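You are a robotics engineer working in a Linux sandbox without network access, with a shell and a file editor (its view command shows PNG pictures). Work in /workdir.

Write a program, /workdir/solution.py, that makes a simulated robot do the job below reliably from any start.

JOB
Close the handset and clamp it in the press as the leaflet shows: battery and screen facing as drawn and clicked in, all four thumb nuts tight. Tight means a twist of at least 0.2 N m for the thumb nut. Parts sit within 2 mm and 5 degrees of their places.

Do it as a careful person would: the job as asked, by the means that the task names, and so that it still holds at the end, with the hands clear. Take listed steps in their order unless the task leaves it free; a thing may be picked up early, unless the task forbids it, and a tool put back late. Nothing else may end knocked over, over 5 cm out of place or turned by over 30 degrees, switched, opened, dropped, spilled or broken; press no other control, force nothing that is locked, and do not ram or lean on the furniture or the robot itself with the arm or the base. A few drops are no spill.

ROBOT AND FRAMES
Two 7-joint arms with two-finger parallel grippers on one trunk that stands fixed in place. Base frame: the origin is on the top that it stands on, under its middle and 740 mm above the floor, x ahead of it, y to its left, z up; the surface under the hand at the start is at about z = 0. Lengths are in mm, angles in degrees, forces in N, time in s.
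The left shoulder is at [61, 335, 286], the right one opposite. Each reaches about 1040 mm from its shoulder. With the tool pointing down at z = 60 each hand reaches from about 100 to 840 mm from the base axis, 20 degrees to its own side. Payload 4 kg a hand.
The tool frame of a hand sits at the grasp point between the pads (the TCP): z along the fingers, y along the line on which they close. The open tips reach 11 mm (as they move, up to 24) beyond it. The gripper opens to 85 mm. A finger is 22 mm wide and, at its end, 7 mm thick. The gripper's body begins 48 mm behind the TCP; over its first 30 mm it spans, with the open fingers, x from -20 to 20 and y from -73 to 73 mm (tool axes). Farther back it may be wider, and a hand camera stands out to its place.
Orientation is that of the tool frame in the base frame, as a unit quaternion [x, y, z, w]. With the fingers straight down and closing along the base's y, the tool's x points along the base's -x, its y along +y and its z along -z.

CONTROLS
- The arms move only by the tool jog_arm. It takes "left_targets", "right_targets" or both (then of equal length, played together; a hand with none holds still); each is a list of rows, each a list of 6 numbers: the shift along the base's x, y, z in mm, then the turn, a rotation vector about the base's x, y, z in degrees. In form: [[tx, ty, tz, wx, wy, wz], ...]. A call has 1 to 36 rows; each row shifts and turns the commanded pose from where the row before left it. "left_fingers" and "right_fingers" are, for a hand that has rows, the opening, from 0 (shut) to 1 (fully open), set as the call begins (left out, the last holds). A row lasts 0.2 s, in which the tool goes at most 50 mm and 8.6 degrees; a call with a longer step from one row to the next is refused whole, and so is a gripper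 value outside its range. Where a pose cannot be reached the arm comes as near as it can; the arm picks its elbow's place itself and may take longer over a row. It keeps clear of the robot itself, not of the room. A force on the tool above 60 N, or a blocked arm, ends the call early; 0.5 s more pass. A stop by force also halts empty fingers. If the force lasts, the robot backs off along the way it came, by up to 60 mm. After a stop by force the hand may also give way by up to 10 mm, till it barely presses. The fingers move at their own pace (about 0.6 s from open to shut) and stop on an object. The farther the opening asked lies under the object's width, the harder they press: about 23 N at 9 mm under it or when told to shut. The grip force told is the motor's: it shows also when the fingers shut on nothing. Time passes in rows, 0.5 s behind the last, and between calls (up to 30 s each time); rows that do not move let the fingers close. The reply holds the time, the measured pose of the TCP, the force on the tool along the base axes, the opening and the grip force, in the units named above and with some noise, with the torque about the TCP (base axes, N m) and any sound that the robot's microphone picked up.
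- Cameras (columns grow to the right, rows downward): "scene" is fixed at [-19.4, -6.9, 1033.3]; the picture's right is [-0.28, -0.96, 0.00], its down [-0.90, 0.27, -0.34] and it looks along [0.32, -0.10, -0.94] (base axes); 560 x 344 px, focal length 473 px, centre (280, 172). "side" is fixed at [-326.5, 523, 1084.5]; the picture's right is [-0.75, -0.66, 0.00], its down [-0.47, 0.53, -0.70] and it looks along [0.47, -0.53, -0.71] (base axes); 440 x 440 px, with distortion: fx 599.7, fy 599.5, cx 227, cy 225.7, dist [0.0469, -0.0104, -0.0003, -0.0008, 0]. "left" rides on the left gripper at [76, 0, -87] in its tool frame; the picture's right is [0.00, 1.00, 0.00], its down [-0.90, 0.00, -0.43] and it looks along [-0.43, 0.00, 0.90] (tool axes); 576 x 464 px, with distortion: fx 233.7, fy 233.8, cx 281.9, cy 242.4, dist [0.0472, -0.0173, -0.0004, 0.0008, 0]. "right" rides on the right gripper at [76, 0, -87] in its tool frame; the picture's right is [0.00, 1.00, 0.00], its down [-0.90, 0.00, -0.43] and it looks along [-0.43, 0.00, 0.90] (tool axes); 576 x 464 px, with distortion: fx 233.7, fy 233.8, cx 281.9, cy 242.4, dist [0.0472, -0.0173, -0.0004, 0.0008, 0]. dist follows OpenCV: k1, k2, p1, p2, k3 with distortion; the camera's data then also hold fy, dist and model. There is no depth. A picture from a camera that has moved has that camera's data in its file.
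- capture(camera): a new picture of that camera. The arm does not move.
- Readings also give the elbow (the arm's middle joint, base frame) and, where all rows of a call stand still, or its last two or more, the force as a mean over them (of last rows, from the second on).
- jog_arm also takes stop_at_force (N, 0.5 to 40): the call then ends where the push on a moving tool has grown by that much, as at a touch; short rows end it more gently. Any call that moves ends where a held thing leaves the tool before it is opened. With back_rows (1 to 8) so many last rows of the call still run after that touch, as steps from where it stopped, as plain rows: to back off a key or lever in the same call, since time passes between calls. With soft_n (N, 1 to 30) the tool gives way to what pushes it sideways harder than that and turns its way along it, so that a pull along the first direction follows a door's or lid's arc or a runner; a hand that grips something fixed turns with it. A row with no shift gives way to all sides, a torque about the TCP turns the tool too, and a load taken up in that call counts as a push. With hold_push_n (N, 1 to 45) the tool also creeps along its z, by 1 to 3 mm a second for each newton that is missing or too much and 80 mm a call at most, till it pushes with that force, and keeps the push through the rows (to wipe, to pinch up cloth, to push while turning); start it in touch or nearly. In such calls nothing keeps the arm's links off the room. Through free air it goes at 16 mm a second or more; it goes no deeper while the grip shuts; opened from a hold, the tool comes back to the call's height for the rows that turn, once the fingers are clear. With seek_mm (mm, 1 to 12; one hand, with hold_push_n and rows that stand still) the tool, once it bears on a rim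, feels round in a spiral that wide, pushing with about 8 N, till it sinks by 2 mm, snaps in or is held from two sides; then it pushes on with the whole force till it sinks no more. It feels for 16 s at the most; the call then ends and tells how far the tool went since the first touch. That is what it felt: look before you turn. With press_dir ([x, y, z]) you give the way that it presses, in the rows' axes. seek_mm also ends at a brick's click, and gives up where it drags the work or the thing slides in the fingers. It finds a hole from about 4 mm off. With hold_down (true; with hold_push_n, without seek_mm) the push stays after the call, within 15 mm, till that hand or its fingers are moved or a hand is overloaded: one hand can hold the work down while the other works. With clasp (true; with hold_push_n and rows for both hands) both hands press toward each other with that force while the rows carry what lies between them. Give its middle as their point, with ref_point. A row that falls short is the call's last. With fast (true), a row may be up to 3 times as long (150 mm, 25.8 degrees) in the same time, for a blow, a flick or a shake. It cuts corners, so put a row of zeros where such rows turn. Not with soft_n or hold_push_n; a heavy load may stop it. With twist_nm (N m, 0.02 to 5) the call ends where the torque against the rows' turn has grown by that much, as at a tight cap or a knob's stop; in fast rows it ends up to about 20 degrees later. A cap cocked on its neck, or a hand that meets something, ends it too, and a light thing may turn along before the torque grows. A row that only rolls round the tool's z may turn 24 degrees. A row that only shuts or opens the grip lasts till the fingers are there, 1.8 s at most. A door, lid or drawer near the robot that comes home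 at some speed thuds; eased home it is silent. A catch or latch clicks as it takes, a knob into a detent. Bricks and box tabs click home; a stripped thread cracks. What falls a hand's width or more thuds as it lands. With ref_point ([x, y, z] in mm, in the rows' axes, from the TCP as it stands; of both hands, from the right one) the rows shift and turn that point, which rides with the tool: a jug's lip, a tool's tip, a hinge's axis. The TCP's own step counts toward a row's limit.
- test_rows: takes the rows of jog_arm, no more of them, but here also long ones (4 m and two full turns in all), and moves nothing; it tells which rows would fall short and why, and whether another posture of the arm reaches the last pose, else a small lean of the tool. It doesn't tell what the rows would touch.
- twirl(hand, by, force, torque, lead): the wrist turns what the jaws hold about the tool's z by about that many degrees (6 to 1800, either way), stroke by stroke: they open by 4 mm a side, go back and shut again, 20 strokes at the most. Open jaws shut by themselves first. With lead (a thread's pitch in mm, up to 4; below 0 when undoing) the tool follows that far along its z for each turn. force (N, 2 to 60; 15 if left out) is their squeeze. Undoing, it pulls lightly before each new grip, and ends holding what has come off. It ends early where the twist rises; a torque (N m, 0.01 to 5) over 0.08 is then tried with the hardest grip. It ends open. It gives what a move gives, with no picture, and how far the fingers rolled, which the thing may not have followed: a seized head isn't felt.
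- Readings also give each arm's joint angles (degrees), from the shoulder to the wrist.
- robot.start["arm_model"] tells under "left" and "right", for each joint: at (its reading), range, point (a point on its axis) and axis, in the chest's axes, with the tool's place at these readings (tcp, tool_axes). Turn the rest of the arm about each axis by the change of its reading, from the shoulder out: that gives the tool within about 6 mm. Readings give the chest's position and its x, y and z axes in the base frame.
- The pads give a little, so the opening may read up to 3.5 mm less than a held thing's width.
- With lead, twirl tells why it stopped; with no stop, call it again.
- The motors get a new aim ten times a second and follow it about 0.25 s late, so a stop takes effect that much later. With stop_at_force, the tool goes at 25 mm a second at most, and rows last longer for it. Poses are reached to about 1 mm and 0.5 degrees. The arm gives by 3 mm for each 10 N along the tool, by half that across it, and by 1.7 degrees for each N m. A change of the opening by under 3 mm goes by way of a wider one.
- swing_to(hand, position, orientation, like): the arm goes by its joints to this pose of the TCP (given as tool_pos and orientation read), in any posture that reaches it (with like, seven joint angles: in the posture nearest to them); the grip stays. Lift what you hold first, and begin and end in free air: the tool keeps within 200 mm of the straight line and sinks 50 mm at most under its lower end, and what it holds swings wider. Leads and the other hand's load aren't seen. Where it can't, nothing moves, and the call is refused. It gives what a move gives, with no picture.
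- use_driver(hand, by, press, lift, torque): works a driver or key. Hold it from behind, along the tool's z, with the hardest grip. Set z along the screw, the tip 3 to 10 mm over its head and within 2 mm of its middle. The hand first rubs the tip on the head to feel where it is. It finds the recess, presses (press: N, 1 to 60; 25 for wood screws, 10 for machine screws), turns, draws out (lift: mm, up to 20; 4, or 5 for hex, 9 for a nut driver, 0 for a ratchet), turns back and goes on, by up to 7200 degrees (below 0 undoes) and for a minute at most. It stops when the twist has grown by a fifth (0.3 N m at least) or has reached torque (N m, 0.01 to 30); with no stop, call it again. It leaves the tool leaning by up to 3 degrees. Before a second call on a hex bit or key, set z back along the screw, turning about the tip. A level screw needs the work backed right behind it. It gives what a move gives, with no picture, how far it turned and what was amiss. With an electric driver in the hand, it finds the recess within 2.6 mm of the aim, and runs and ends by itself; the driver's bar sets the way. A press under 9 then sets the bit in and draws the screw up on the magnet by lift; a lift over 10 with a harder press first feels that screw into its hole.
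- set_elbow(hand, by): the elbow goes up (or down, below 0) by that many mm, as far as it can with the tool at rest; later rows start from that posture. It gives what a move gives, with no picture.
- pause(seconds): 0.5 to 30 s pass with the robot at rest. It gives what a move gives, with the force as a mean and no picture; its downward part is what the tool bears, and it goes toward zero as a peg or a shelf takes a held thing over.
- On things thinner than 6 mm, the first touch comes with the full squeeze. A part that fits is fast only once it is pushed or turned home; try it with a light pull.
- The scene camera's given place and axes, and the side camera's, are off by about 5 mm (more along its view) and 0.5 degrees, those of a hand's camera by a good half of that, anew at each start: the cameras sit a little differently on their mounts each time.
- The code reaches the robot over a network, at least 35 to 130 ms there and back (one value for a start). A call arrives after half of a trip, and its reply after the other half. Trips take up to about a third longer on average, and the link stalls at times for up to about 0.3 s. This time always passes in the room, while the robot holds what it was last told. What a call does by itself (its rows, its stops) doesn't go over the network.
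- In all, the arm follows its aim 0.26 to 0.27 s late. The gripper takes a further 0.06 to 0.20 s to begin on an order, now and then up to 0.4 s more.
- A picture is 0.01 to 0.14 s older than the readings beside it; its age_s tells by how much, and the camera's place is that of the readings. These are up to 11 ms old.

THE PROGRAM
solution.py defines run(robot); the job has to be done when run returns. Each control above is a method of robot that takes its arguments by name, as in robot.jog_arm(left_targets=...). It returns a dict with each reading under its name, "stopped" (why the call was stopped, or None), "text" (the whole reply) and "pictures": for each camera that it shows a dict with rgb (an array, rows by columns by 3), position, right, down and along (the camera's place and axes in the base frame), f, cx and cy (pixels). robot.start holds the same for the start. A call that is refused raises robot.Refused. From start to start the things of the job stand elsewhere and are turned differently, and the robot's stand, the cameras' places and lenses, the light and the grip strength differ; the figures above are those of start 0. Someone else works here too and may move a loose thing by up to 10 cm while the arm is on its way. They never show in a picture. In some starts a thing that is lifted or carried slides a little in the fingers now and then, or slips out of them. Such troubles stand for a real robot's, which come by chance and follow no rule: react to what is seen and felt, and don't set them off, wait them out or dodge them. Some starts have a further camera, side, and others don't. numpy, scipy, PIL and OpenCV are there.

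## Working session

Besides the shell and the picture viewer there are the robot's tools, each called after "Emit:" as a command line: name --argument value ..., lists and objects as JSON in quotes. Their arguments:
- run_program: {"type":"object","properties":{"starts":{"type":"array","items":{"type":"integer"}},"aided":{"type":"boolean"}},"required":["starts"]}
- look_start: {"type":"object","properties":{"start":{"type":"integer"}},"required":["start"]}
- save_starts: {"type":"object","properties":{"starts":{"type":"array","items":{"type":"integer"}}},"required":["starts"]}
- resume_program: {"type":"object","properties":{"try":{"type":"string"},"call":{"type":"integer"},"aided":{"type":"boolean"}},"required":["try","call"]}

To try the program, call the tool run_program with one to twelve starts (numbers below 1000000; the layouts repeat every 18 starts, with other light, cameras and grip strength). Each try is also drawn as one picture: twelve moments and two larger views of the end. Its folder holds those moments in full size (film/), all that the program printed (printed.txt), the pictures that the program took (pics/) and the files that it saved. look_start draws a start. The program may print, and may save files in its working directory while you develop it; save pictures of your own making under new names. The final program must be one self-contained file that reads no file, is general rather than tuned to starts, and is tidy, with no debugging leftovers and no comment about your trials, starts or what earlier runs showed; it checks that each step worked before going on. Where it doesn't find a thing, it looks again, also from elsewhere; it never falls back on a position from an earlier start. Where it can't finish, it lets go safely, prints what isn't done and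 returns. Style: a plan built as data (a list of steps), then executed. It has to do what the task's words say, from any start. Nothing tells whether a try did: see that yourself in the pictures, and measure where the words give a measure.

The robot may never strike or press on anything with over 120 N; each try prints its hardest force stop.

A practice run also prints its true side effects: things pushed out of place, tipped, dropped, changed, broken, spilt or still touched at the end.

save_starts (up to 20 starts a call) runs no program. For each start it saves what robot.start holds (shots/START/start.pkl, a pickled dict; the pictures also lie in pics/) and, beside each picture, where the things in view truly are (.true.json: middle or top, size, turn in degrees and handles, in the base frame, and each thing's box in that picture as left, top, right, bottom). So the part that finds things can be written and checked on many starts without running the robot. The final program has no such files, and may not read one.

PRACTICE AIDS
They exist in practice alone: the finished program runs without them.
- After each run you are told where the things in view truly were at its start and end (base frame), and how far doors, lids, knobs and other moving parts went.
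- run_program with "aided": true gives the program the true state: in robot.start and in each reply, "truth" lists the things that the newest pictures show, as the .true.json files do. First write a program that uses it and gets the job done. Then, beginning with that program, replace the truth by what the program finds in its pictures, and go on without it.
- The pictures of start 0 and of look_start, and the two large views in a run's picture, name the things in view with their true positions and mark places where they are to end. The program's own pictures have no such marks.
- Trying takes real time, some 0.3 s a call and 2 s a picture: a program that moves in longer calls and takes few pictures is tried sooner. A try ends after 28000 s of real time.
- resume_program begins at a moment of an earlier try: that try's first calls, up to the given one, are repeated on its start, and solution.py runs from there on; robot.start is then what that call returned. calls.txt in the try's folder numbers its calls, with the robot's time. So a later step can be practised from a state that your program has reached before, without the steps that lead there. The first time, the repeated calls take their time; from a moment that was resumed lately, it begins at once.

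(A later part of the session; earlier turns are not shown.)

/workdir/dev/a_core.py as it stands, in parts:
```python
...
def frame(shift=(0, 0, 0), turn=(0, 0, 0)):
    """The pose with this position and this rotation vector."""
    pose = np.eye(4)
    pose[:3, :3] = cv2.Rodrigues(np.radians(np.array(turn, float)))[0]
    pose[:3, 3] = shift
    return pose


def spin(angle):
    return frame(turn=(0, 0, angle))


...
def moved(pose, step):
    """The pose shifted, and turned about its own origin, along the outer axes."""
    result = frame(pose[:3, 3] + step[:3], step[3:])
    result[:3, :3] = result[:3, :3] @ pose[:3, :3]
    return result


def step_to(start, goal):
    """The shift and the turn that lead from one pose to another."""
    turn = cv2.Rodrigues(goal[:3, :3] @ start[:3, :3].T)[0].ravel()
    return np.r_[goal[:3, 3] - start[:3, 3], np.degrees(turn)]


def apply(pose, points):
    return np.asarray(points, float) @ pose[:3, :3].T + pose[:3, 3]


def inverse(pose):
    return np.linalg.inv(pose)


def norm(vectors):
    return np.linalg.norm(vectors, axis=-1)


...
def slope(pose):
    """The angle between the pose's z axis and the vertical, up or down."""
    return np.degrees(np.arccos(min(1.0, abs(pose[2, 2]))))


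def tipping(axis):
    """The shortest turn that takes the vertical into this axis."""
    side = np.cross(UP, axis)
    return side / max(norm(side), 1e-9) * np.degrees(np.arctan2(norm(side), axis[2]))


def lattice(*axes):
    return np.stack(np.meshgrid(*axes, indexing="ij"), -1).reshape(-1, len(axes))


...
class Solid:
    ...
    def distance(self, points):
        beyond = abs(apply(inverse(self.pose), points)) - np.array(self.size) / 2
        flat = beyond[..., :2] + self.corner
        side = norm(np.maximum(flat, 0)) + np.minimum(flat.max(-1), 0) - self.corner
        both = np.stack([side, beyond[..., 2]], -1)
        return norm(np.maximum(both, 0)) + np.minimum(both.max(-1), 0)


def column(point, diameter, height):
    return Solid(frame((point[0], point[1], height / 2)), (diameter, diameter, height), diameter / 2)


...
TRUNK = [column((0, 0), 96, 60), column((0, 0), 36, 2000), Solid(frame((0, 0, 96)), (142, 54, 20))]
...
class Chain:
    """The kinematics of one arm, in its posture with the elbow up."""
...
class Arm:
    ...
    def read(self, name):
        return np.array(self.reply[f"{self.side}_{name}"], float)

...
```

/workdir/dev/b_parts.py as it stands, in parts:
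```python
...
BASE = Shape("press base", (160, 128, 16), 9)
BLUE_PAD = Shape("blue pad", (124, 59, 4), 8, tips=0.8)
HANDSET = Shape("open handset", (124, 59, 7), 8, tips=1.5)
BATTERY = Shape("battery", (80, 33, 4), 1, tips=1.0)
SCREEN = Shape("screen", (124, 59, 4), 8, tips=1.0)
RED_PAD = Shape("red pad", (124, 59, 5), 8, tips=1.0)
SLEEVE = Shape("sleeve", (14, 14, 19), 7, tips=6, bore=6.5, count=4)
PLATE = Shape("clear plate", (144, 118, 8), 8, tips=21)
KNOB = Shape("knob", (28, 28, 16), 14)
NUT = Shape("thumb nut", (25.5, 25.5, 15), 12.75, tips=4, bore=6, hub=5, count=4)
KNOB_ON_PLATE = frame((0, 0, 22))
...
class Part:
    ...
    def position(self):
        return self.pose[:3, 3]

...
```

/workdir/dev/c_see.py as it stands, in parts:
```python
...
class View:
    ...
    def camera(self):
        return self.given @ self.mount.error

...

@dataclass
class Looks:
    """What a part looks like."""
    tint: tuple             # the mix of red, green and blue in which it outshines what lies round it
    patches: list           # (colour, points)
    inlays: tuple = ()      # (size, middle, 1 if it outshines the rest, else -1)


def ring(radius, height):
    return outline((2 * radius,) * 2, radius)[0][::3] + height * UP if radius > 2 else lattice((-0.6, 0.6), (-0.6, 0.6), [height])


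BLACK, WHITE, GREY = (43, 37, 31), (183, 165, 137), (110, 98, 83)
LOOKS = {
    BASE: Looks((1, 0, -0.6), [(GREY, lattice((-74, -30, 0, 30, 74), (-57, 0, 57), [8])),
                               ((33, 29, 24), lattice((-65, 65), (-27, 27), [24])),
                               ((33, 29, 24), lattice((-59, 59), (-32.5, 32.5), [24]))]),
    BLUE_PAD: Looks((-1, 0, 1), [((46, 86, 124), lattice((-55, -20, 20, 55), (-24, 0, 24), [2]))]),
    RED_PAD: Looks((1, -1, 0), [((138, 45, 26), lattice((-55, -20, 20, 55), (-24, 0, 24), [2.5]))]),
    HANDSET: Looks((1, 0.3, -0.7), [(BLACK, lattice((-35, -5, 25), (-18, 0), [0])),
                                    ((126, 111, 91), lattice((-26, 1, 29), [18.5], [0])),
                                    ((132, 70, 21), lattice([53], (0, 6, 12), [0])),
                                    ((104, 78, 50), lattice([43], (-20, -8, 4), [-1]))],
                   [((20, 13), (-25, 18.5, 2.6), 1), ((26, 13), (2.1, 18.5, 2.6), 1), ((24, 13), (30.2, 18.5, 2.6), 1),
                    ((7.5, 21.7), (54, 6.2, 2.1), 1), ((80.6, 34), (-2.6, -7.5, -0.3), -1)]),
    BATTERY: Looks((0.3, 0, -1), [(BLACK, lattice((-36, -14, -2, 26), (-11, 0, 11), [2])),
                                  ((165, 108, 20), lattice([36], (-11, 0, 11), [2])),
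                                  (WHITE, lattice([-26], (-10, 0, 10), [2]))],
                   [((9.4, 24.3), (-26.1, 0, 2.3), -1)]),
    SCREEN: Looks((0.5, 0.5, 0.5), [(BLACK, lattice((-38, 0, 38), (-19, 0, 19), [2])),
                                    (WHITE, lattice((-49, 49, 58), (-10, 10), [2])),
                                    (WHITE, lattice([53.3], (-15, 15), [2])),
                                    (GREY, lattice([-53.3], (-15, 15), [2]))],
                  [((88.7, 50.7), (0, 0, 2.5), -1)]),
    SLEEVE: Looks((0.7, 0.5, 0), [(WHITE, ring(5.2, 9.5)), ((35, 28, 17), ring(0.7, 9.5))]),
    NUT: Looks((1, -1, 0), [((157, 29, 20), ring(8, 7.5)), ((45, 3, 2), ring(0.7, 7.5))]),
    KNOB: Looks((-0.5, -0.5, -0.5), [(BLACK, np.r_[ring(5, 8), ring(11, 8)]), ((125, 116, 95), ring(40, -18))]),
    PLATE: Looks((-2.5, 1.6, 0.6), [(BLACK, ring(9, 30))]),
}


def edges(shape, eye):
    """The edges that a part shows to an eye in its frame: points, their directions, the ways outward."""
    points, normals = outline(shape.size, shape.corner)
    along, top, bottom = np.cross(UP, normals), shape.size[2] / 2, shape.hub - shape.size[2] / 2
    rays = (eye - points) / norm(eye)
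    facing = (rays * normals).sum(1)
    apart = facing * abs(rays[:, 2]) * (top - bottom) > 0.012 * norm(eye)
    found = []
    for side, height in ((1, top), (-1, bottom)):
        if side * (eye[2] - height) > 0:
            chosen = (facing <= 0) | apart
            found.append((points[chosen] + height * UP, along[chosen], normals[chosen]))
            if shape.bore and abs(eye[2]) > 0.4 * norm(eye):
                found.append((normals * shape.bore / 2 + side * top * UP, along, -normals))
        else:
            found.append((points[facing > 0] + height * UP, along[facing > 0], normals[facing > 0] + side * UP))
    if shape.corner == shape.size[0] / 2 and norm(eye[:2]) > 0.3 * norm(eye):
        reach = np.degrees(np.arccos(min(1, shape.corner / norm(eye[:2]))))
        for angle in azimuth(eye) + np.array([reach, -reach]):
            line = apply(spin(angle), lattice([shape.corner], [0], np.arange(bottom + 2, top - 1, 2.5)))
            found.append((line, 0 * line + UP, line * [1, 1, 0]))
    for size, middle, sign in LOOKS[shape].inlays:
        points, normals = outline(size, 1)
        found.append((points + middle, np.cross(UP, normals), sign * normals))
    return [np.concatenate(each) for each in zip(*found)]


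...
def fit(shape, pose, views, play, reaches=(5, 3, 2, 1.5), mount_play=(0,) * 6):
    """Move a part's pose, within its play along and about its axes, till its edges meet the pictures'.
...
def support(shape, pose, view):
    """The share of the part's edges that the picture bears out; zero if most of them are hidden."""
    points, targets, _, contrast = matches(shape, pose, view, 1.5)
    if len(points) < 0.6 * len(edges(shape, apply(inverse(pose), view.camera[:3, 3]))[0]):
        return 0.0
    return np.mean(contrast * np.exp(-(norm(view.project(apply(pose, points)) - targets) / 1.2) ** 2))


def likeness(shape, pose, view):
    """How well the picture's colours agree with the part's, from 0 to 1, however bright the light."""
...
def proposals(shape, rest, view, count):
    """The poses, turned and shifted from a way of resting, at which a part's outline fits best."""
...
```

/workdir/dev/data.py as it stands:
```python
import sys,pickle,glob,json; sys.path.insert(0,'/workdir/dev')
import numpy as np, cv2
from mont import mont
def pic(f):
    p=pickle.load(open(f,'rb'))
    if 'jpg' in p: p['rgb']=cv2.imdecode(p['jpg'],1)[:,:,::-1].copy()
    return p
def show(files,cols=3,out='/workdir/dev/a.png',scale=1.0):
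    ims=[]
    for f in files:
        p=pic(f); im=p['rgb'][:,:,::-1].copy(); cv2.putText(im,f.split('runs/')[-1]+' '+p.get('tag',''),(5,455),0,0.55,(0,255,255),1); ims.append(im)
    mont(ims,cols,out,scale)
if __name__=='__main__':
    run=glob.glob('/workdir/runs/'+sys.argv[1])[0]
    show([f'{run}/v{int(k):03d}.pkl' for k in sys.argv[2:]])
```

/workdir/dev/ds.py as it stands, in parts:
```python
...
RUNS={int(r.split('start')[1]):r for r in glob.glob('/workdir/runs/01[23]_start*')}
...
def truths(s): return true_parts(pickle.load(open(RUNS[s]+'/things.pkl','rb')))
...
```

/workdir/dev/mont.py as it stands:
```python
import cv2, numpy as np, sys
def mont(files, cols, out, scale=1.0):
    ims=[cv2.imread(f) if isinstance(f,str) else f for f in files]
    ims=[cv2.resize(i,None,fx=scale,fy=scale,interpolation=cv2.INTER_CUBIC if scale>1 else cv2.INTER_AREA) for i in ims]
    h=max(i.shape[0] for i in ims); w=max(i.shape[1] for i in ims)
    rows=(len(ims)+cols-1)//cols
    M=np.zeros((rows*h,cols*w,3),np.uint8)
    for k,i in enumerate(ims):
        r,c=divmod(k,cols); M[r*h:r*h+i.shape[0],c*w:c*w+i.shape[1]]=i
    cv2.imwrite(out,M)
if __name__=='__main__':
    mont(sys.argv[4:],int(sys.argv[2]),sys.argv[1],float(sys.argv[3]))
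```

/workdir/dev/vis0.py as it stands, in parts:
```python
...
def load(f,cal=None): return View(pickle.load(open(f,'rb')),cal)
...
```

View /workdir/dev/a.png

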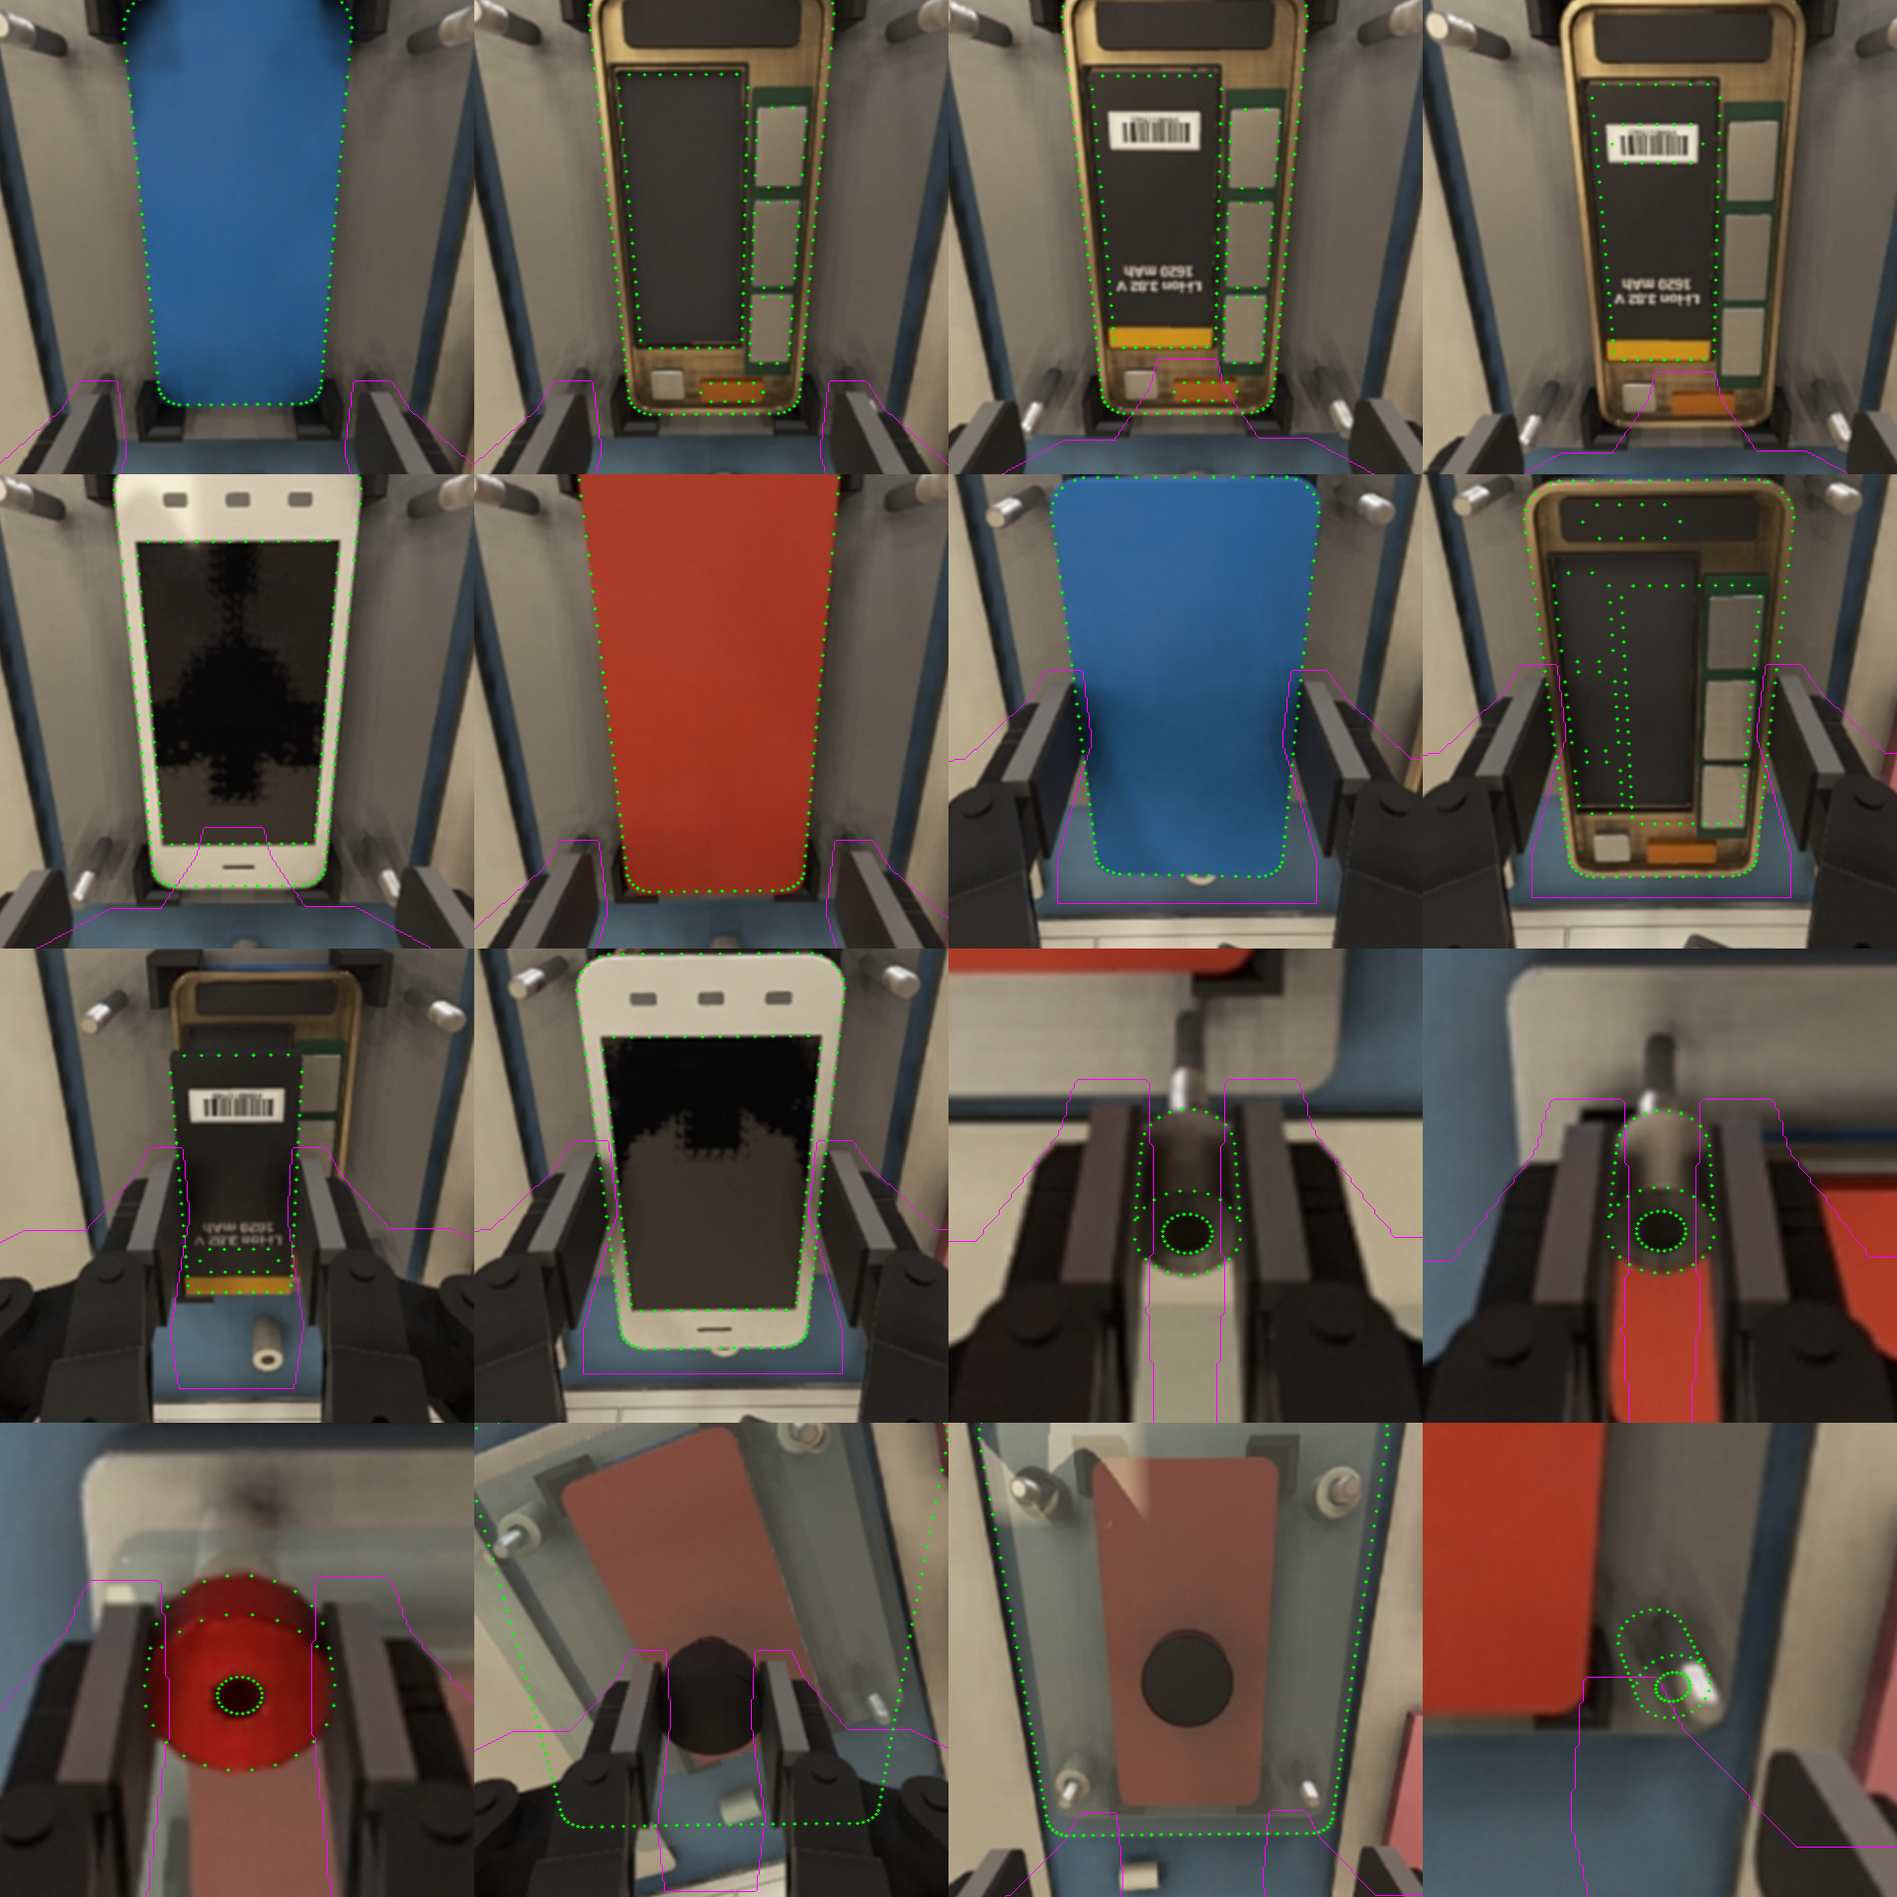

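```bash
cd /workdir/dev; cat >> c_see.py <<'E'


def score(shape, pose, view):
    return support(shape, pose, view) * likeness(shape, pose, view)


def facing(shape, pose, view):
    """The pose, or the pose turned end for end if that looks more like the picture."""
    return max((pose, pose @ spin(180)), key=lambda each: score(shape, each, view))


def measure(shape, pose, views):
    """The part that lies near this pose, as all the pictures that show it place it."""
    views = [view for view in views if norm(view.camera[:2, 3] - pose[:2, 3]) < 1.4 * view.camera[2, 3]
             and support(shape, pose, view) > 0]
    if not views:
        return Part(shape, pose)
    tilt, turn = (20, 0) if shape.bore else (3, 5)
    pose = fit(shape, pose, views, (4, 4, 4, 0, 0, turn), (5, 3))
    pose = fit(shape, pose, views, (3, 3, 3, tilt, tilt, turn), (3, 3, 2, 2, 1.5))
    if slope(pose) < (7 if shape.bore else 2):
        pose = fit(shape, moved(pose, np.r_[0, 0, 0, -tipping(pose[:3, 2])]), views, (2, 2, 2, 0, 0, turn), (2, 1.5))
    scores = np.array([score(shape, pose, view) for view in views])
    best = np.sort(np.r_[scores, 0.6 * scores.max()])[-2:].mean()
    return Part(shape, pose, best, [view for view, each in zip(views, scores) if each > 0.4 * best])


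def find(shape, views, wanted, vacant):
    """Up to so many parts of a shape, in places that vacant(point) allows."""
    if shape is PLATE:
        return [plate_at(knob) for knob in find(KNOB, views, wanted, vacant)]
    parts = []
    for rest in LOOKS[shape].rests:
        found = []
        for view in views if len(parts) < wanted else []:
            for pose in proposals(shape, rest, view, 16 if shape.bore else 4):
                if vacant(pose[:3, 3]) and all(norm(pose[:2, 3] - part.position[:2]) > 22 for part in parts):
                    pose = facing(shape, fit(shape, pose, [view], (5, 5, 0, 0, 0, 5), (4, 2)), view)
                    if score(shape, pose, view) > 0.15 and not any(view in part.views and part.score > 0.5
                            and norm(pose[:2, 3] - part.position[:2]) < 6 for part in found):
                        found.append(measure(shape, pose, views))
        for part in sorted(found, key=lambda part: -part.score):
            if part.score > LOOKS[shape].least and all(
                    norm(part.position - other.position) > 0.9 * shape.size[1] for other in parts):
                parts.append(part)
    return parts[:wanted]


def plate_at(knob):
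    """The clear plate under its knob."""
    poses = [knob.pose @ inverse(KNOB_ON_PLATE) @ spin(yaw) for yaw in range(0, 180, 2)]
    return measure(PLATE, max(poses, key=lambda pose: sum(support(PLATE, pose, view) for view in knob.views)), knob.views)
E
python - <<'E'
s=open('/workdir/dev/c_see.py').read()
a=s.index('@dataclass\nclass Looks'); b=s.index('def edges(')
s=s[:a]+'''@dataclass
class Looks:
    """What a part looks like."""
    rests: list             # its likely poses at rest, but for the place and the heading
    least: float            # the least score at which it counts as seen
    tint: tuple             # the mix of red, green and blue in which it outshines what lies round it
    patches: list           # (colour, points)
    inlays: tuple = ()      # (size, middle, 1 if it outshines the rest, else -1)


def ring(radius, height):
    angles = np.radians(range(0, 360, 45))
    return np.c_[radius * np.cos(angles), radius * np.sin(angles), 0 * angles + height]


def lying(height, tilt=0):
    return frame((0, 0, height), (0, tilt, 0))


BLACK, WHITE, GREY = (43, 37, 31), (183, 165, 137), (110, 98, 83)
PAD_POINTS = lattice((-55, -20, 20, 55), (-24, 0, 24), [2])
LOOKS = {
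    BASE: Looks([lying(8)], 0.5, (1, 0, -0.6),
                [(GREY, lattice((-74, -30, 0, 30, 74), (-57, 0, 57), [8])),
                 (BLACK, np.r_[lattice((-65, 65), (-27, 27), [24]), lattice((-59, 59), (-32.5, 32.5), [24])])]),
    BLUE_PAD: Looks([lying(16), lying(4)], 0.6, (-1, 0, 1), [((46, 86, 124), PAD_POINTS)]),
    RED_PAD: Looks([lying(16), lying(4)], 0.6, (1, -1, 0), [((138, 45, 26), PAD_POINTS)]),
    HANDSET: Looks([lying(17), lying(5)], 0.35, (1, 0.3, -0.7),
                   [(BLACK, lattice((-35, -5, 25), (-18, 0), [0])),
                    ((126, 111, 91), lattice((-25, 2, 30), [18.5], [2.6])),
                    ((132, 70, 21), lattice([54], (0, 6, 12), [2])),
                    ((104, 78, 50), lattice([43], (-20, -8, 4), [-1]))],
                   [((20, 13), (-25, 18.5, 2.6), 1), ((26, 13), (2.1, 18.5, 2.6), 1), ((24, 13), (30.2, 18.5, 2.6), 1),
                    ((7.5, 21.7), (54, 6.2, 2.1), 1), ((80.6, 34), (-2.6, -7.5, -0.3), -1)]),
    BATTERY: Looks([lying(16), lying(4)], 0.35, (0.3, 0, -1),
                   [(BLACK, lattice((-36, -14, -2, 26), (-11, 0, 11), [2])),
                    ((165, 108, 20), lattice([36], (-11, 0, 11), [2])),
                    (WHITE, lattice([-26], (-10, 0, 10), [2]))],
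                   [((9.4, 24.3), (-26.1, 0, 2.3), -1)]),
    SCREEN: Looks([lying(16), lying(4)], 0.45, (0.5, 0.5, 0.5),
                  [(BLACK, lattice((-38, 0, 38), (-19, 0, 19), [2])),
                   (WHITE, lattice((-49, 49, 58), (-10, 10), [2])),
                   (WHITE, lattice([53.3], (-15, 15), [2])), (GREY, lattice([-53.3], (-15, 15), [2]))],
                  [((88.7, 50.7), (0, 0, 2.5), -1)]),
    SLEEVE: Looks([lying(12), lying(8, 90)], 0.3, (0.7, 0.5, 0), [(WHITE, ring(5.2, 9.5)), (BLACK, ring(0.7, 9.5))]),
    NUT: Looks([lying(10)], 0.3, (1, -1, 0), [((157, 29, 20), ring(8, 7.5)), ((45, 5, 4), ring(0.7, 7.5))]),
    KNOB: Looks([lying(31)], 0.45, (-0.5, -0.5, -0.5),
                [(BLACK, np.r_[ring(5, 8), ring(11, 8)]), ((125, 116, 95), ring(40, -18))]),
    PLATE: Looks([], 0.3, (-2.5, 1.6, 0.6), [(BLACK, ring(9, 30))]),
}


'''+s[b:]
open('/workdir/dev/c_see.py','w').write(s)
E
cat > p11.py <<'E'
from ds import *
from multiprocessing import Pool
def one(s):
    V=views(s); P=truths(s); out=[]; found=[]; t=time.time()
    st=pickle.load(open(RUNS[s]+'/start.pkl','rb')); fixed=TRUNK+[column(Chain(st,'right').shoulder,94,340)]
    for sh in (BASE,BLUE_PAD,HANDSET,BATTERY,SCREEN,RED_PAD,PLATE,NUT,SLEEVE):
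        solids=fixed+[x for p in found for x in p.solids()]
        def vacant(pt): return pt[0]>-25 and all(x.distance(pt)>3 for x in solids) and (not found or pt[0]<found[0].position[0]+175)
        F=find(sh,V[:9] if sh is not BASE else V[:5],sh.count,vacant); found+=F; T=[p for p in P if p.shape is sh]
        for f in F:
            p=min(T,key=lambda p:norm(p.position-f.position)); e=step_to(p.pose,f.pose)
            hv=[v for v in V[9:] if v.tag.endswith(sh.name) and norm(apply(inverse(v.tool),f.position)[:2])<14]
            h=measure(sh,f.pose,f.views+hv[:1]); eh=step_to(p.pose,h.pose)
            out.append((s,sh.name,e,eh,f.score,len(f.views),p.tilt,slope(f.pose),slope(h.pose),score(sh,h.pose,hv[0]) if hv else -1,f.position))
        if len(F)<len(T): print(s,'MISSING',sh.name,[p.position for p in T if all(norm(p.position-f.position)>10 for f in F)])
    return out,time.time()-t
if __name__=='__main__':
    R=Pool(2).map(one,range(18)); print('time',np.mean([r[1] for r in R])); R=[x for r in R for x in r[0]]
    for n in dict.fromkeys(r[1] for r in R):
        A=[r for r in R if r[1]==n]; good=[r for r in A if norm(r[2][:3])<4 and r[6]<3 and r[7]<1]
        for r in A:
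            if not any(r is g for g in good) or (n in('open handset','battery','screen') and abs(r[2][5])>3): print('    ODD',r[0],r[1],r[10],r[2][:3],'score %.2f n%d tilt %d/%.0f/%.0f hover %.2f'%r[4:10])
        E=np.array([r[2] for r in good]); H=np.array([r[3] for r in good]); E[:,5]=(E[:,5]+90)%180-90; H[:,5]=(H[:,5]+90)%180-90; k=[0,1,2,5]
        print(n,len(good),'survey',E[:,k].mean(0),E[:,k].std(0),'hover',H[:,k].mean(0),H[:,k].std(0),'minscore',np.sort([r[4] for r in good])[:3],np.sort([r[9] for r in good if r[9]>=0])[:4])
E
OMP_NUM_THREADS=1 OPENBLAS_NUM_THREADS=1 python p11.py
```

```text
8 MISSING thumb nut [array([171. , -93. ,   7.5])]
0 MISSING thumb nut [array([ 106. , -137. ,    7.5]), array([169. , -84. ,   7.5]), array([ 147. , -311. ,    7.5])]
10 MISSING thumb nut [array([119. ,  39. ,   7.5])]
16 MISSING thumb nut [array([  99. , -679. ,    7.5]), array([ 111. , -500. ,    7.5])]
17 MISSING thumb nut [array([ 111. , -193. ,    7.5])]
time 9.330617123179966
    ODD 9 press base [296.84 -54.74   7.84] [ 1.84  0.26 -0.16] score 0.54 n2 tilt 0/3/4 hover -1.00
    ODD 10 press base [346.01 -52.99   6.76] [ 1.01  2.01 -1.24] score 0.65 n2 tilt 0/2/3 hover -1.00
press base 16 survey [0.43 0.04 0.19 0.05] [0.81 0.39 0.39 0.15] hover [0.43 0.04 0.21 0.05] [0.81 0.39 0.39 0.15] minscore [0.65 0.65 0.67] []
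    ODD 0 blue pad [278.43  20.06  16.91] [0.43 0.06 0.91] score 0.94 n6 tilt 0/2/0 hover 0.92
blue pad 17 survey [-0.36  0.14  0.23  0.14] [0.7  0.68 0.27 0.39] hover [-0.2  -0.01  0.36  0.08] [0.67 0.57 0.33 0.35] minscore [0.87 0.87 0.87] [0.65 0.75 0.79 0.82]
    ODD 2 open handset [426.55  15.62  17.19] [-0.45  0.62 -0.31] score 0.64 n4 tilt 0/2/0 hover 0.84
    ODD 8 open handset [400.46  83.17  18.1 ] [0.46 0.17 0.6 ] score 0.75 n5 tilt 0/2/2 hover 0.82
open handset 16 survey [-0.26 -0.08  0.43  0.07] [0.62 0.58 0.28 0.35] hover [-0.25  0.07  0.34  0.06] [0.59 0.51 0.26 0.33] minscore [0.57 0.58 0.63] [0.64 0.7  0.75 0.75]
    ODD 0 battery [341.72 189.69  12.23] [-0.28  1.69 -3.77] score 0.65 n2 tilt 0/4/4 hover 0.65
    ODD 2 battery [352.53 181.64  12.33] [-0.47  1.64 -3.67] score 0.62 n2 tilt 0/4/4 hover 0.68
    ODD 3 battery [352.14 180.63  12.91] [-0.86  0.63 -3.09] score 0.58 n2 tilt 0/5/5 hover 0.62
    ODD 4 battery [308.67 197.65  12.93] [-0.33  0.65 -3.07] score 0.64 n3 tilt 0/5/6 hover 0.58
    ODD 5 battery [292.96 238.24  10.11] [-2.04  2.24 -5.89] score 0.68 n1 tilt 0/0/0 hover 0.70
    ODD 6 battery [302.92 180.47  13.63] [-0.08  0.47 -2.37] score 0.70 n2 tilt 0/5/6 hover 0.62
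    ODD 8 battery [335.51 254.71  10.42] [-0.49  2.71 -5.58] score 0.68 n1 tilt 0/0/0 hover 0.71
    ODD 9 battery [270.36 235.84   9.51] [-4.64  0.84 -6.49] score 0.51 n2 tilt 0/0/0 hover 0.61
    ODD 10 battery [351.76 233.01  10.15] [-1.24  3.01 -5.85] score 0.68 n2 tilt 0/0/0 hover 0.66
    ODD 11 battery [313.39 188.66  13.84] [-0.61  0.66 -2.16] score 0.64 n3 tilt 0/6/6 hover 0.65
    ODD 12 battery [312.91 244.44  12.37] [-2.09  1.44 -3.63] score 0.62 n2 tilt 0/3/3 hover 0.67
    ODD 13 battery [300.45 232.07   8.65] [-2.55  2.07 -7.35] score 0.64 n1 tilt 0/0/0 hover 0.69
    ODD 14 battery [347.38 188.87  12.66] [-0.62  0.87 -3.34] score 0.59 n2 tilt 0/2/3 hover 0.70
    ODD 17 battery [337.83 200.4   10.57] [-0.17  2.4  -5.43] score 0.56 n2 tilt 0/0/3 hover 0.61
battery 4 survey [0.58 0.29 0.19 0.02] [0.32 0.64 0.59 0.26] hover [ 0.61 -0.02  0.49  0.08] [0.39 0.74 0.4  0.22] minscore [0.68 0.68 0.74] [0.65 0.66 0.67 0.68]
    ODD 2 screen [279.5  105.64  16.45] [-0.5   0.64  0.45] score 0.81 n3 tilt 0/2/3 hover 0.73
    ODD 3 screen [279.07 104.33  16.97] [-0.93 -0.67  0.97] score 0.78 n4 tilt 0/2/2 hover 0.75
    ODD 12 screen [235.58 172.95  15.85] [-1.42 -0.05 -0.15] score 0.71 n3 tilt 0/2/2 hover 0.74
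screen 15 survey [-0.08 -0.04  0.24 -0.03] [0.73 0.82 0.31 0.32] hover [-0.09 -0.1   0.31 -0.01] [0.81 0.57 0.35 0.32] minscore [0.67 0.71 0.72] [0.55 0.64 0.64 0.65]
    ODD 0 red pad [420.06 117.67  16.86] [ 0.06 -0.33  0.36] score 0.94 n2 tilt 0/3/2 hover 0.87
    ODD 1 red pad [285.57  70.92  17.4 ] [0.57 0.92 0.9 ] score 0.93 n3 tilt 0/2/2 hover 0.78
    ODD 2 red pad [425.5  105.96  16.39] [-1.5   0.96 -0.11] score 0.87 n2 tilt 0/2/3 hover 0.85
    ODD 3 red pad [425.46 105.27  17.03] [-1.54  0.27  0.53] score 0.86 n2 tilt 0/2/2 hover 0.81
    ODD 6 red pad [377.15 104.83  17.36] [ 0.15 -0.17  0.86] score 0.93 n2 tilt 0/2/0 hover 0.90
    ODD 11 red pad [387.44 112.83  17.39] [0.44 0.83 0.89] score 0.91 n3 tilt 0/2/2 hover 0.82
    ODD 15 red pad [333.18  15.87  16.66] [0.18 1.87 0.16] score 0.92 n3 tilt 0/2/2 hover 0.76
red pad 11 survey [-0.27  0.22  0.37  0.08] [1.02 0.65 0.46 0.4 ] hover [-0.15  0.04  0.59  0.06] [0.65 0.44 0.25 0.39] minscore [0.76 0.86 0.86] [0.86 0.86 0.87 0.87]
clear plate 18 survey [0.43 0.18 0.62 0.12] [0.6  0.51 0.55 0.39] hover [0.44 0.09 0.69 0.07] [0.52 0.34 0.2  0.35] minscore [0.54 0.6  0.7 ] [0.53 0.74 0.75 0.75]
    ODD 1 thumb nut [ 364.67 -464.47    7.42] [ 0.67  0.53 -0.58] score 0.66 n3 tilt 4/8/8 hover 0.46
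    ODD 3 thumb nut [ 264.35 -414.02    9.29] [-0.65 -0.02 -0.71] score 0.62 n4 tilt 37/29/34 hover 0.61
    ODD 11 thumb nut [ 202.38 -411.6    10.09] [0.38 0.4  0.09] score 0.57 n5 tilt 26/22/24 hover 0.88
    ODD 13 thumb nut [ 232.81 -284.35   13.09] [ 0.81 -0.35  0.59] score 0.74 n5 tilt 0/8/0 hover 0.31
    ODD 17 thumb nut [ 196.61 -187.4     9.65] [-0.39  0.6  -0.35] score 0.72 n6 tilt 24/23/23 hover 0.79
thumb nut 59 survey [ 0.2  -0.16  0.43  0.  ] [0.71 0.77 0.46 0.  ] hover [ 0.13 -0.12  0.37  0.  ] [0.6  0.74 0.47 0.  ] minscore [0.33 0.35 0.38] [0.   0.29 0.34 0.36]
    ODD 0 sleeve [ 284.29 -303.47   15.5 ] [-1.71  0.53  1.  ] score 0.57 n7 tilt 0/7/9 hover 0.58
    ODD 0 sleeve [322.3  475.09  10.93] [ 60.3  670.09  -3.57] score 0.40 n1 tilt 0/9/11 hover -1.00
    ODD 1 sleeve [  79.14 -444.18   10.14] [-0.86  0.82  0.64] score 0.41 n4 tilt 0/12/12 hover 0.01
    ODD 1 sleeve [268.07 425.2   10.49] [139.07 587.2    0.99] score 0.40 n1 tilt 0/13/17 hover -1.00
    ODD 2 sleeve [229.24 -89.37  10.06] [-1.76 -0.37  0.56] score 0.60 n8 tilt 0/8/9 hover 0.53
    ODD 3 sleeve [ 309.69 -395.27   10.97] [ 0.69 -6.27 -3.53] score 0.59 n3 tilt 0/0/0 hover 0.14
    ODD 6 sleeve [269.13 475.22  10.77] [219.13 527.22   1.27] score 0.45 n1 tilt 0/11/14 hover -1.00
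    ODD 7 sleeve [319.86 192.49  14.01] [140.86 536.49   4.51] score 0.47 n1 tilt 0/19/17 hover -1.00
    ODD 7 sleeve [322.39 161.79  15.32] [143.39 505.79   5.82] score 0.37 n2 tilt 0/15/17 hover -1.00
    ODD 8 sleeve [183.97  63.82   2.87] [ 38.97 249.82  -6.63] score 0.67 n2 tilt 0/74/68 hover -1.00
    ODD 8 sleeve [376.34 106.89  12.56] [231.34 292.89   3.06] score 0.58 n4 tilt 0/81/81 hover -1.00
    ODD 8 sleeve [406.95 101.49  16.86] [261.95 287.49   7.36] score 0.58 n4 tilt 0/89/90 hover -1.00
    ODD 9 sleeve [   3.09 -409.      3.71] [ -17.91 -154.     -5.79] score 0.38 n2 tilt 0/12/19 hover -1.00
    ODD 10 sleeve [519.98  86.88  11.71] [326.98 180.88   2.21] score 0.31 n1 tilt 0/0/0 hover -1.00
    ODD 11 sleeve [321.24 476.59  11.03] [ 80.24 671.59  -3.47] score 0.36 n1 tilt 0/8/10 hover -1.00
    ODD 11 sleeve [361.74  43.28  14.67] [-76.26 244.28   0.17] score 0.57 n5 tilt 0/85/85 hover -1.00
    ODD 12 sleeve [ 222.65 -279.2    15.85] [-2.35 -0.2   1.35] score 0.39 n5 tilt 0/19/15 hover 0.51
    ODD 12 sleeve [  95.37 -372.73    7.9 ] [-129.63  -93.73   -6.6 ] score 0.33 n3 tilt 0/10/11 hover -1.00
    ODD 14 sleeve [  43.51 -447.82    3.29] [-160.49  -58.82  -11.21] score 0.35 n2 tilt 0/15/19 hover -1.00
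    ODD 14 sleeve [ 116.59 -199.69   12.66] [10.59  6.31  3.16] score 0.33 n5 tilt 0/10/20 hover 0.12
    ODD 14 sleeve [395.62  43.1   14.43] [177.62 152.1    4.93] score 0.69 n4 tilt 0/87/87 hover -1.00
    ODD 16 sleeve [320.16 174.79  11.4 ] [-130.84  535.79    1.9 ] score 0.40 n2 tilt 0/7/12 hover -1.00
    ODD 16 sleeve [369.97 271.02  12.98] [-81.03 632.02   3.48] score 0.38 n1 tilt 0/16/20 hover -1.00
    ODD 17 sleeve [ 175.46 -282.87   15.59] [ 4.46 -7.87  6.09] score 0.56 n2 tilt 0/10/12 hover 0.09
    ODD 17 sleeve [376.37  48.43  16.6 ] [225.37 219.43   7.1 ] score 0.62 n4 tilt 0/81/82 hover -1.00
    ODD 17 sleeve [430.8   42.25  10.54] [  6.8  322.25  -3.96] score 0.61 n1 tilt 0/89/90 hover -1.00
sleeve 46 survey [ 0.05 -0.06  0.91  0.  ] [0.62 0.64 0.38 0.  ] hover [-0.02  0.    0.89  0.  ] [0.58 0.55 0.41 0.  ] minscore [0.39 0.39 0.4 ] [0.46 0.47 0.48 0.49]
```

```bash
cd /workdir/dev; python - <<'E'
s=open('/workdir/dev/c_see.py').read()
a=s.index('def measure('); b=s.index('def plate_at(')
s=s[:a]+'''def measure(shape, pose, views):
    """The part that lies near this pose, as the pictures that show it place it.

    It stands flat on one of the usual surfaces, unless a pose of its own fits clearly better.
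    """
    views = [view for view in views if norm(view.camera[:2, 3] - pose[:2, 3]) < 1.3 * view.camera[2, 3]
             and support(shape, pose, view) > 0]
    if not views:
        return Part(shape, pose)
    nearest = max(views, key=lambda view: score(shape, pose, view))
    ray, turn = pose[:3, 3] - nearest.camera[:3, 3], 0 if shape.bore else 5
    upright = moved(pose, np.r_[0, 0, 0, -tipping(pose[:3, 2])])
    tried = [(0, fit(shape, frame(ray * (level + shape.size[2] / 2 - pose[2, 3]) / ray[2]) @ upright, views,
                     (3, 3, 0, 0, 0, turn), (4, 2.5, 1.5))) for level in LOOKS[shape].levels if slope(pose) < 60]
    tried.append((0.1, fit(shape, pose, views, (3, 3, 3, 15, 15, turn), (4, 3, 3, 2, 2, 1.5))))
    supports = [np.array([support(shape, each, view) for view in views]) for _, each in tried]
    choice = np.argmax([np.mean(each ** 2) ** 0.5 - doubt for each, (doubt, _) in zip(supports, tried)])
    pose = tried[choice][1]
    scores = supports[choice] * [likeness(shape, pose, view) for view in views]
    best = np.sort(np.r_[scores, 0.6 * scores.max()])[-2:].mean()
    return Part(shape, pose, best, [view for view, each in zip(views, scores) if each > 0.4 * best])


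def find(shape, views, wanted, vacant):
    """Up to so many parts of a shape, in places that vacant(point) allows."""
    if shape is PLATE:
        return [plate_at(knob) for knob in find(KNOB, views, wanted, vacant)]
    rests = [frame((0, 0, level + shape.size[2] / 2)) for level in LOOKS[shape].levels[::2]]
    parts = []
    for rest in rests + ([frame((0, 0, 7), (0, 90, 0))] if shape is SLEEVE else []):
        found = []
        for view in views if len(parts) < wanted else []:
            for pose in proposals(shape, rest, view, 16 if shape.bore else 4):
                if vacant(pose[:3, 3]) and all(norm(pose[:2, 3] - part.position[:2]) > 22 for part in parts):
                    pose = facing(shape, fit(shape, pose, [view], (5, 5, 0, 0, 0, 5), (4, 2)), view)
                    if score(shape, pose, view) > 0.15 and not any(
                            view in part.views and norm(pose[:2, 3] - part.position[:2]) < 4 for part in found):
                        found.append(measure(shape, pose, views))
        for part in sorted(found, key=lambda part: -part.score):
            if part.score > LOOKS[shape].least and all(
                    norm(part.position - other.position) > 0.9 * shape.size[1] for other in parts):
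                parts.append(part)
    return parts[:wanted]


'''+s[b:]
s=s.replace("    rests: list             # its likely poses at rest, but for the place and the heading","    levels: tuple           # the heights that its underside is likely to rest at")
s=s.replace("Looks([lying(8)]","Looks((0,)").replace("Looks([lying(16), lying(4)]","Looks((14, 5, 0)").replace("Looks([lying(17), lying(5)]","Looks((14, 5, 0)").replace("Looks([lying(12), lying(8, 90)]","Looks((0, 5)").replace("Looks([lying(10)]","Looks((0, 5)").replace("Looks([lying(31)]","Looks((23, 18)").replace("Looks([], ","Looks((5, 0), ")
a=s.index('def lying('); b=s.index('BLACK, WHITE'); s=s[:a]+s[b:]
open('/workdir/dev/c_see.py','w').write(s)
s=open('p11.py').read()
s=s.replace("def vacant(pt): return pt[0]>-25 and all(x.distance(pt)>3 for x in solids) and (not found or pt[0]<found[0].position[0]+175)","def vacant(pt): return pt[0]>-25 and all(x.distance(np.r_[pt[:2],x.pose[2,3]])>3 for x in solids if x.pose[2,3]<60 or x is fixed[-1]) and (not found or pt[0]<found[0].position[0]+175 and pt[1]<found[0].position[1]+(200 if sh.bore else 400))")
s=s.replace("h=measure(sh,f.pose,f.views+hv[:1]); eh","h=measure(sh,f.pose,f.views+hv[:1]); h.pose=fit(sh,h.pose,hv[:1],(3,3,0,0,0,0 if sh.bore else 3),(3,2,1.5)) if hv else h.pose; eh")
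open('p11.py','w').write(s)
E
OMP_NUM_THREADS=1 OPENBLAS_NUM_THREADS=1 python p11.py
```

```text
time 11.235128429200914
press base 18 survey [ 0.54 -0.    0.    0.1 ] [0.82 0.64 0.   0.16] hover [ 0.54 -0.01  0.    0.1 ] [0.84 0.65 0.   0.17] minscore [0.54 0.59 0.64] []
blue pad 18 survey [-0.39  0.27  0.    0.14] [0.67 0.63 0.   0.37] hover [-0.18 -0.08  0.    0.06] [0.46 0.53 0.   0.33] minscore [0.83 0.86 0.86] [0.86 0.86 0.89 0.89]
open handset 18 survey [-0.18  0.11  0.    0.03] [0.6  0.49 0.   0.37] hover [-0.15  0.09  0.    0.07] [0.43 0.5  0.   0.34] minscore [0.57 0.58 0.6 ] [0.76 0.8  0.82 0.83]
    ODD 0 battery [341.79 189.5   12.54] [-0.21  1.5  -3.46] score 0.62 n2 tilt 0/7/0 hover 0.68
    ODD 2 battery [352.5  181.52  12.58] [-0.5   1.52 -3.42] score 0.59 n2 tilt 0/7/0 hover 0.68
    ODD 3 battery [352.1  180.57  12.91] [-0.9   0.57 -3.09] score 0.57 n2 tilt 0/7/0 hover 0.64
    ODD 4 battery [308.72 197.38  13.34] [-0.28  0.38 -2.66] score 0.64 n3 tilt 0/7/0 hover 0.67
    ODD 5 battery [292.18 239.29   7.  ] [-2.82  3.29 -9.  ] score 0.67 n1 tilt 0/0/0 hover 0.70
    ODD 8 battery [335.07 256.07   7.  ] [-0.93  4.07 -9.  ] score 0.67 n1 tilt 0/0/0 hover 0.73
    ODD 9 battery [270.54 236.67   7.  ] [-4.46  1.67 -9.  ] score 0.61 n1 tilt 0/0/0 hover 0.69
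    ODD 10 battery [351.82 233.94   7.  ] [-1.18  3.94 -9.  ] score 0.63 n1 tilt 0/0/0 hover 0.68
    ODD 11 battery [313.37 188.58  13.9 ] [-0.63  0.58 -2.1 ] score 0.64 n3 tilt 0/7/0 hover 0.72
    ODD 12 battery [313.07 246.22   7.  ] [-1.93  3.22 -9.  ] score 0.68 n1 tilt 0/0/0 hover 0.67
    ODD 13 battery [300.15 232.58   7.  ] [-2.85  2.58 -9.  ] score 0.64 n1 tilt 0/0/0 hover 0.69
    ODD 14 battery [347.48 188.53  13.93] [-0.52  0.53 -2.07] score 0.62 n2 tilt 0/7/0 hover 0.72
    ODD 17 battery [338.06 199.89  12.81] [ 0.06  1.89 -3.19] score 0.61 n2 tilt 0/7/0 hover 0.60
battery 5 survey [ 0.64  0.05  0.   -0.12] [0.35 0.55 0.   0.28] hover [ 0.2  -0.13  0.    0.03] [0.46 0.76 0.   0.24] minscore [0.67 0.68 0.69] [0.67 0.68 0.7  0.71]
screen 18 survey [-0.32 -0.02  0.    0.01] [0.79 0.72 0.   0.32] hover [-0.09 -0.1   0.    0.07] [0.54 0.51 0.   0.34] minscore [0.65 0.67 0.71] [0.65 0.69 0.7  0.71]
    ODD 1 red pad [285.57  70.95  17.44] [0.57 0.95 0.94] score 0.93 n3 tilt 0/2/0 hover 0.91
    ODD 11 red pad [387.42 112.83  17.45] [0.42 0.83 0.95] score 0.90 n3 tilt 0/2/0 hover 0.89
red pad 16 survey [-0.35  0.29  0.    0.08] [1.02 0.59 0.   0.32] hover [-0.41  0.05  0.    0.09] [0.48 0.48 0.   0.35] minscore [0.76 0.79 0.79] [0.84 0.85 0.88 0.88]
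clear plate 18 survey [0.5  0.07 0.13 0.12] [0.61 0.47 0.38 0.37] hover [0.32 0.15 0.12 0.11] [0.68 0.34 0.33 0.35] minscore [0.53 0.61 0.69] [0.72 0.72 0.72 0.73]
    ODD 1 thumb nut [ 365.1  -465.26    7.5 ] [ 1.1  -0.26 -0.5 ] score 0.64 n3 tilt 4/0/0 hover 0.72
    ODD 3 thumb nut [ 264.33 -414.09    9.65] [-0.67 -0.09 -0.35] score 0.62 n4 tilt 37/30/34 hover 0.61
    ODD 11 thumb nut [ 202.33 -411.77    9.91] [ 0.33  0.23 -0.09] score 0.58 n5 tilt 26/22/24 hover 0.89
    ODD 17 thumb nut [ 196.49 -187.45    9.49] [-0.51  0.55 -0.51] score 0.72 n6 tilt 24/23/23 hover 0.79
thumb nut 68 survey [-0.06 -0.25  0.    0.  ] [0.72 0.81 0.   0.  ] hover [0. 0. 0. 0.] [0.47 0.49 0.   0.  ] minscore [0.32 0.35 0.36] [0.   0.3  0.32 0.48]
    ODD 0 sleeve [ 193.48 -282.61    8.03] [-0.52  0.39  1.03] score 0.60 n5 tilt 90/89/89 hover 0.24
    ODD 3 sleeve [ 109.71 -164.73    9.87] [ 1.71 -2.73  0.37] score 0.53 n4 tilt 0/15/0 hover 0.83
    ODD 7 sleeve [ 392.26 -308.5     5.72] [-72.74  74.5   -3.78] score 0.51 n6 tilt 0/89/87 hover -1.00
    ODD 8 sleeve [184.6   63.61   3.99] [ 39.6  249.61  -5.51] score 0.68 n2 tilt 0/72/68 hover -1.00
    ODD 9 sleeve [ 275.59 -397.76    4.68] [   6.59 -170.76   -9.82] score 0.51 n3 tilt 0/90/90 hover -1.00
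    ODD 11 sleeve [297.19 -12.48   5.63] [ 56.19 182.52  -8.87] score 0.47 n7 tilt 0/84/83 hover -1.00
    ODD 12 sleeve [ 295.46 -387.14   14.5 ] [ -2.54 -19.14   7.5 ] score 0.30 n2 tilt 90/0/0 hover 0.11
    ODD 14 sleeve [205.89  -7.91   4.68] [-12.11 101.09  -4.82] score 0.66 n3 tilt 0/73/72 hover -1.00
    ODD 14 sleeve [481.16 -16.07  11.28] [263.16  92.93   1.78] score 0.60 n2 tilt 0/88/88 hover -1.00
    ODD 14 sleeve [ 342.34 -442.14    8.49] [138.34 -53.14  -6.01] score 0.52 n2 tilt 0/88/88 hover -1.00
sleeve 62 survey [-0.2 -0.2  0.   0. ] [0.82 0.71 0.   0.  ] hover [-0.34 -0.05  0.09  0.  ] [0.56 0.54 0.36 0.04] minscore [0.3  0.34 0.35] [0.02 0.46 0.48 0.5 ]
```

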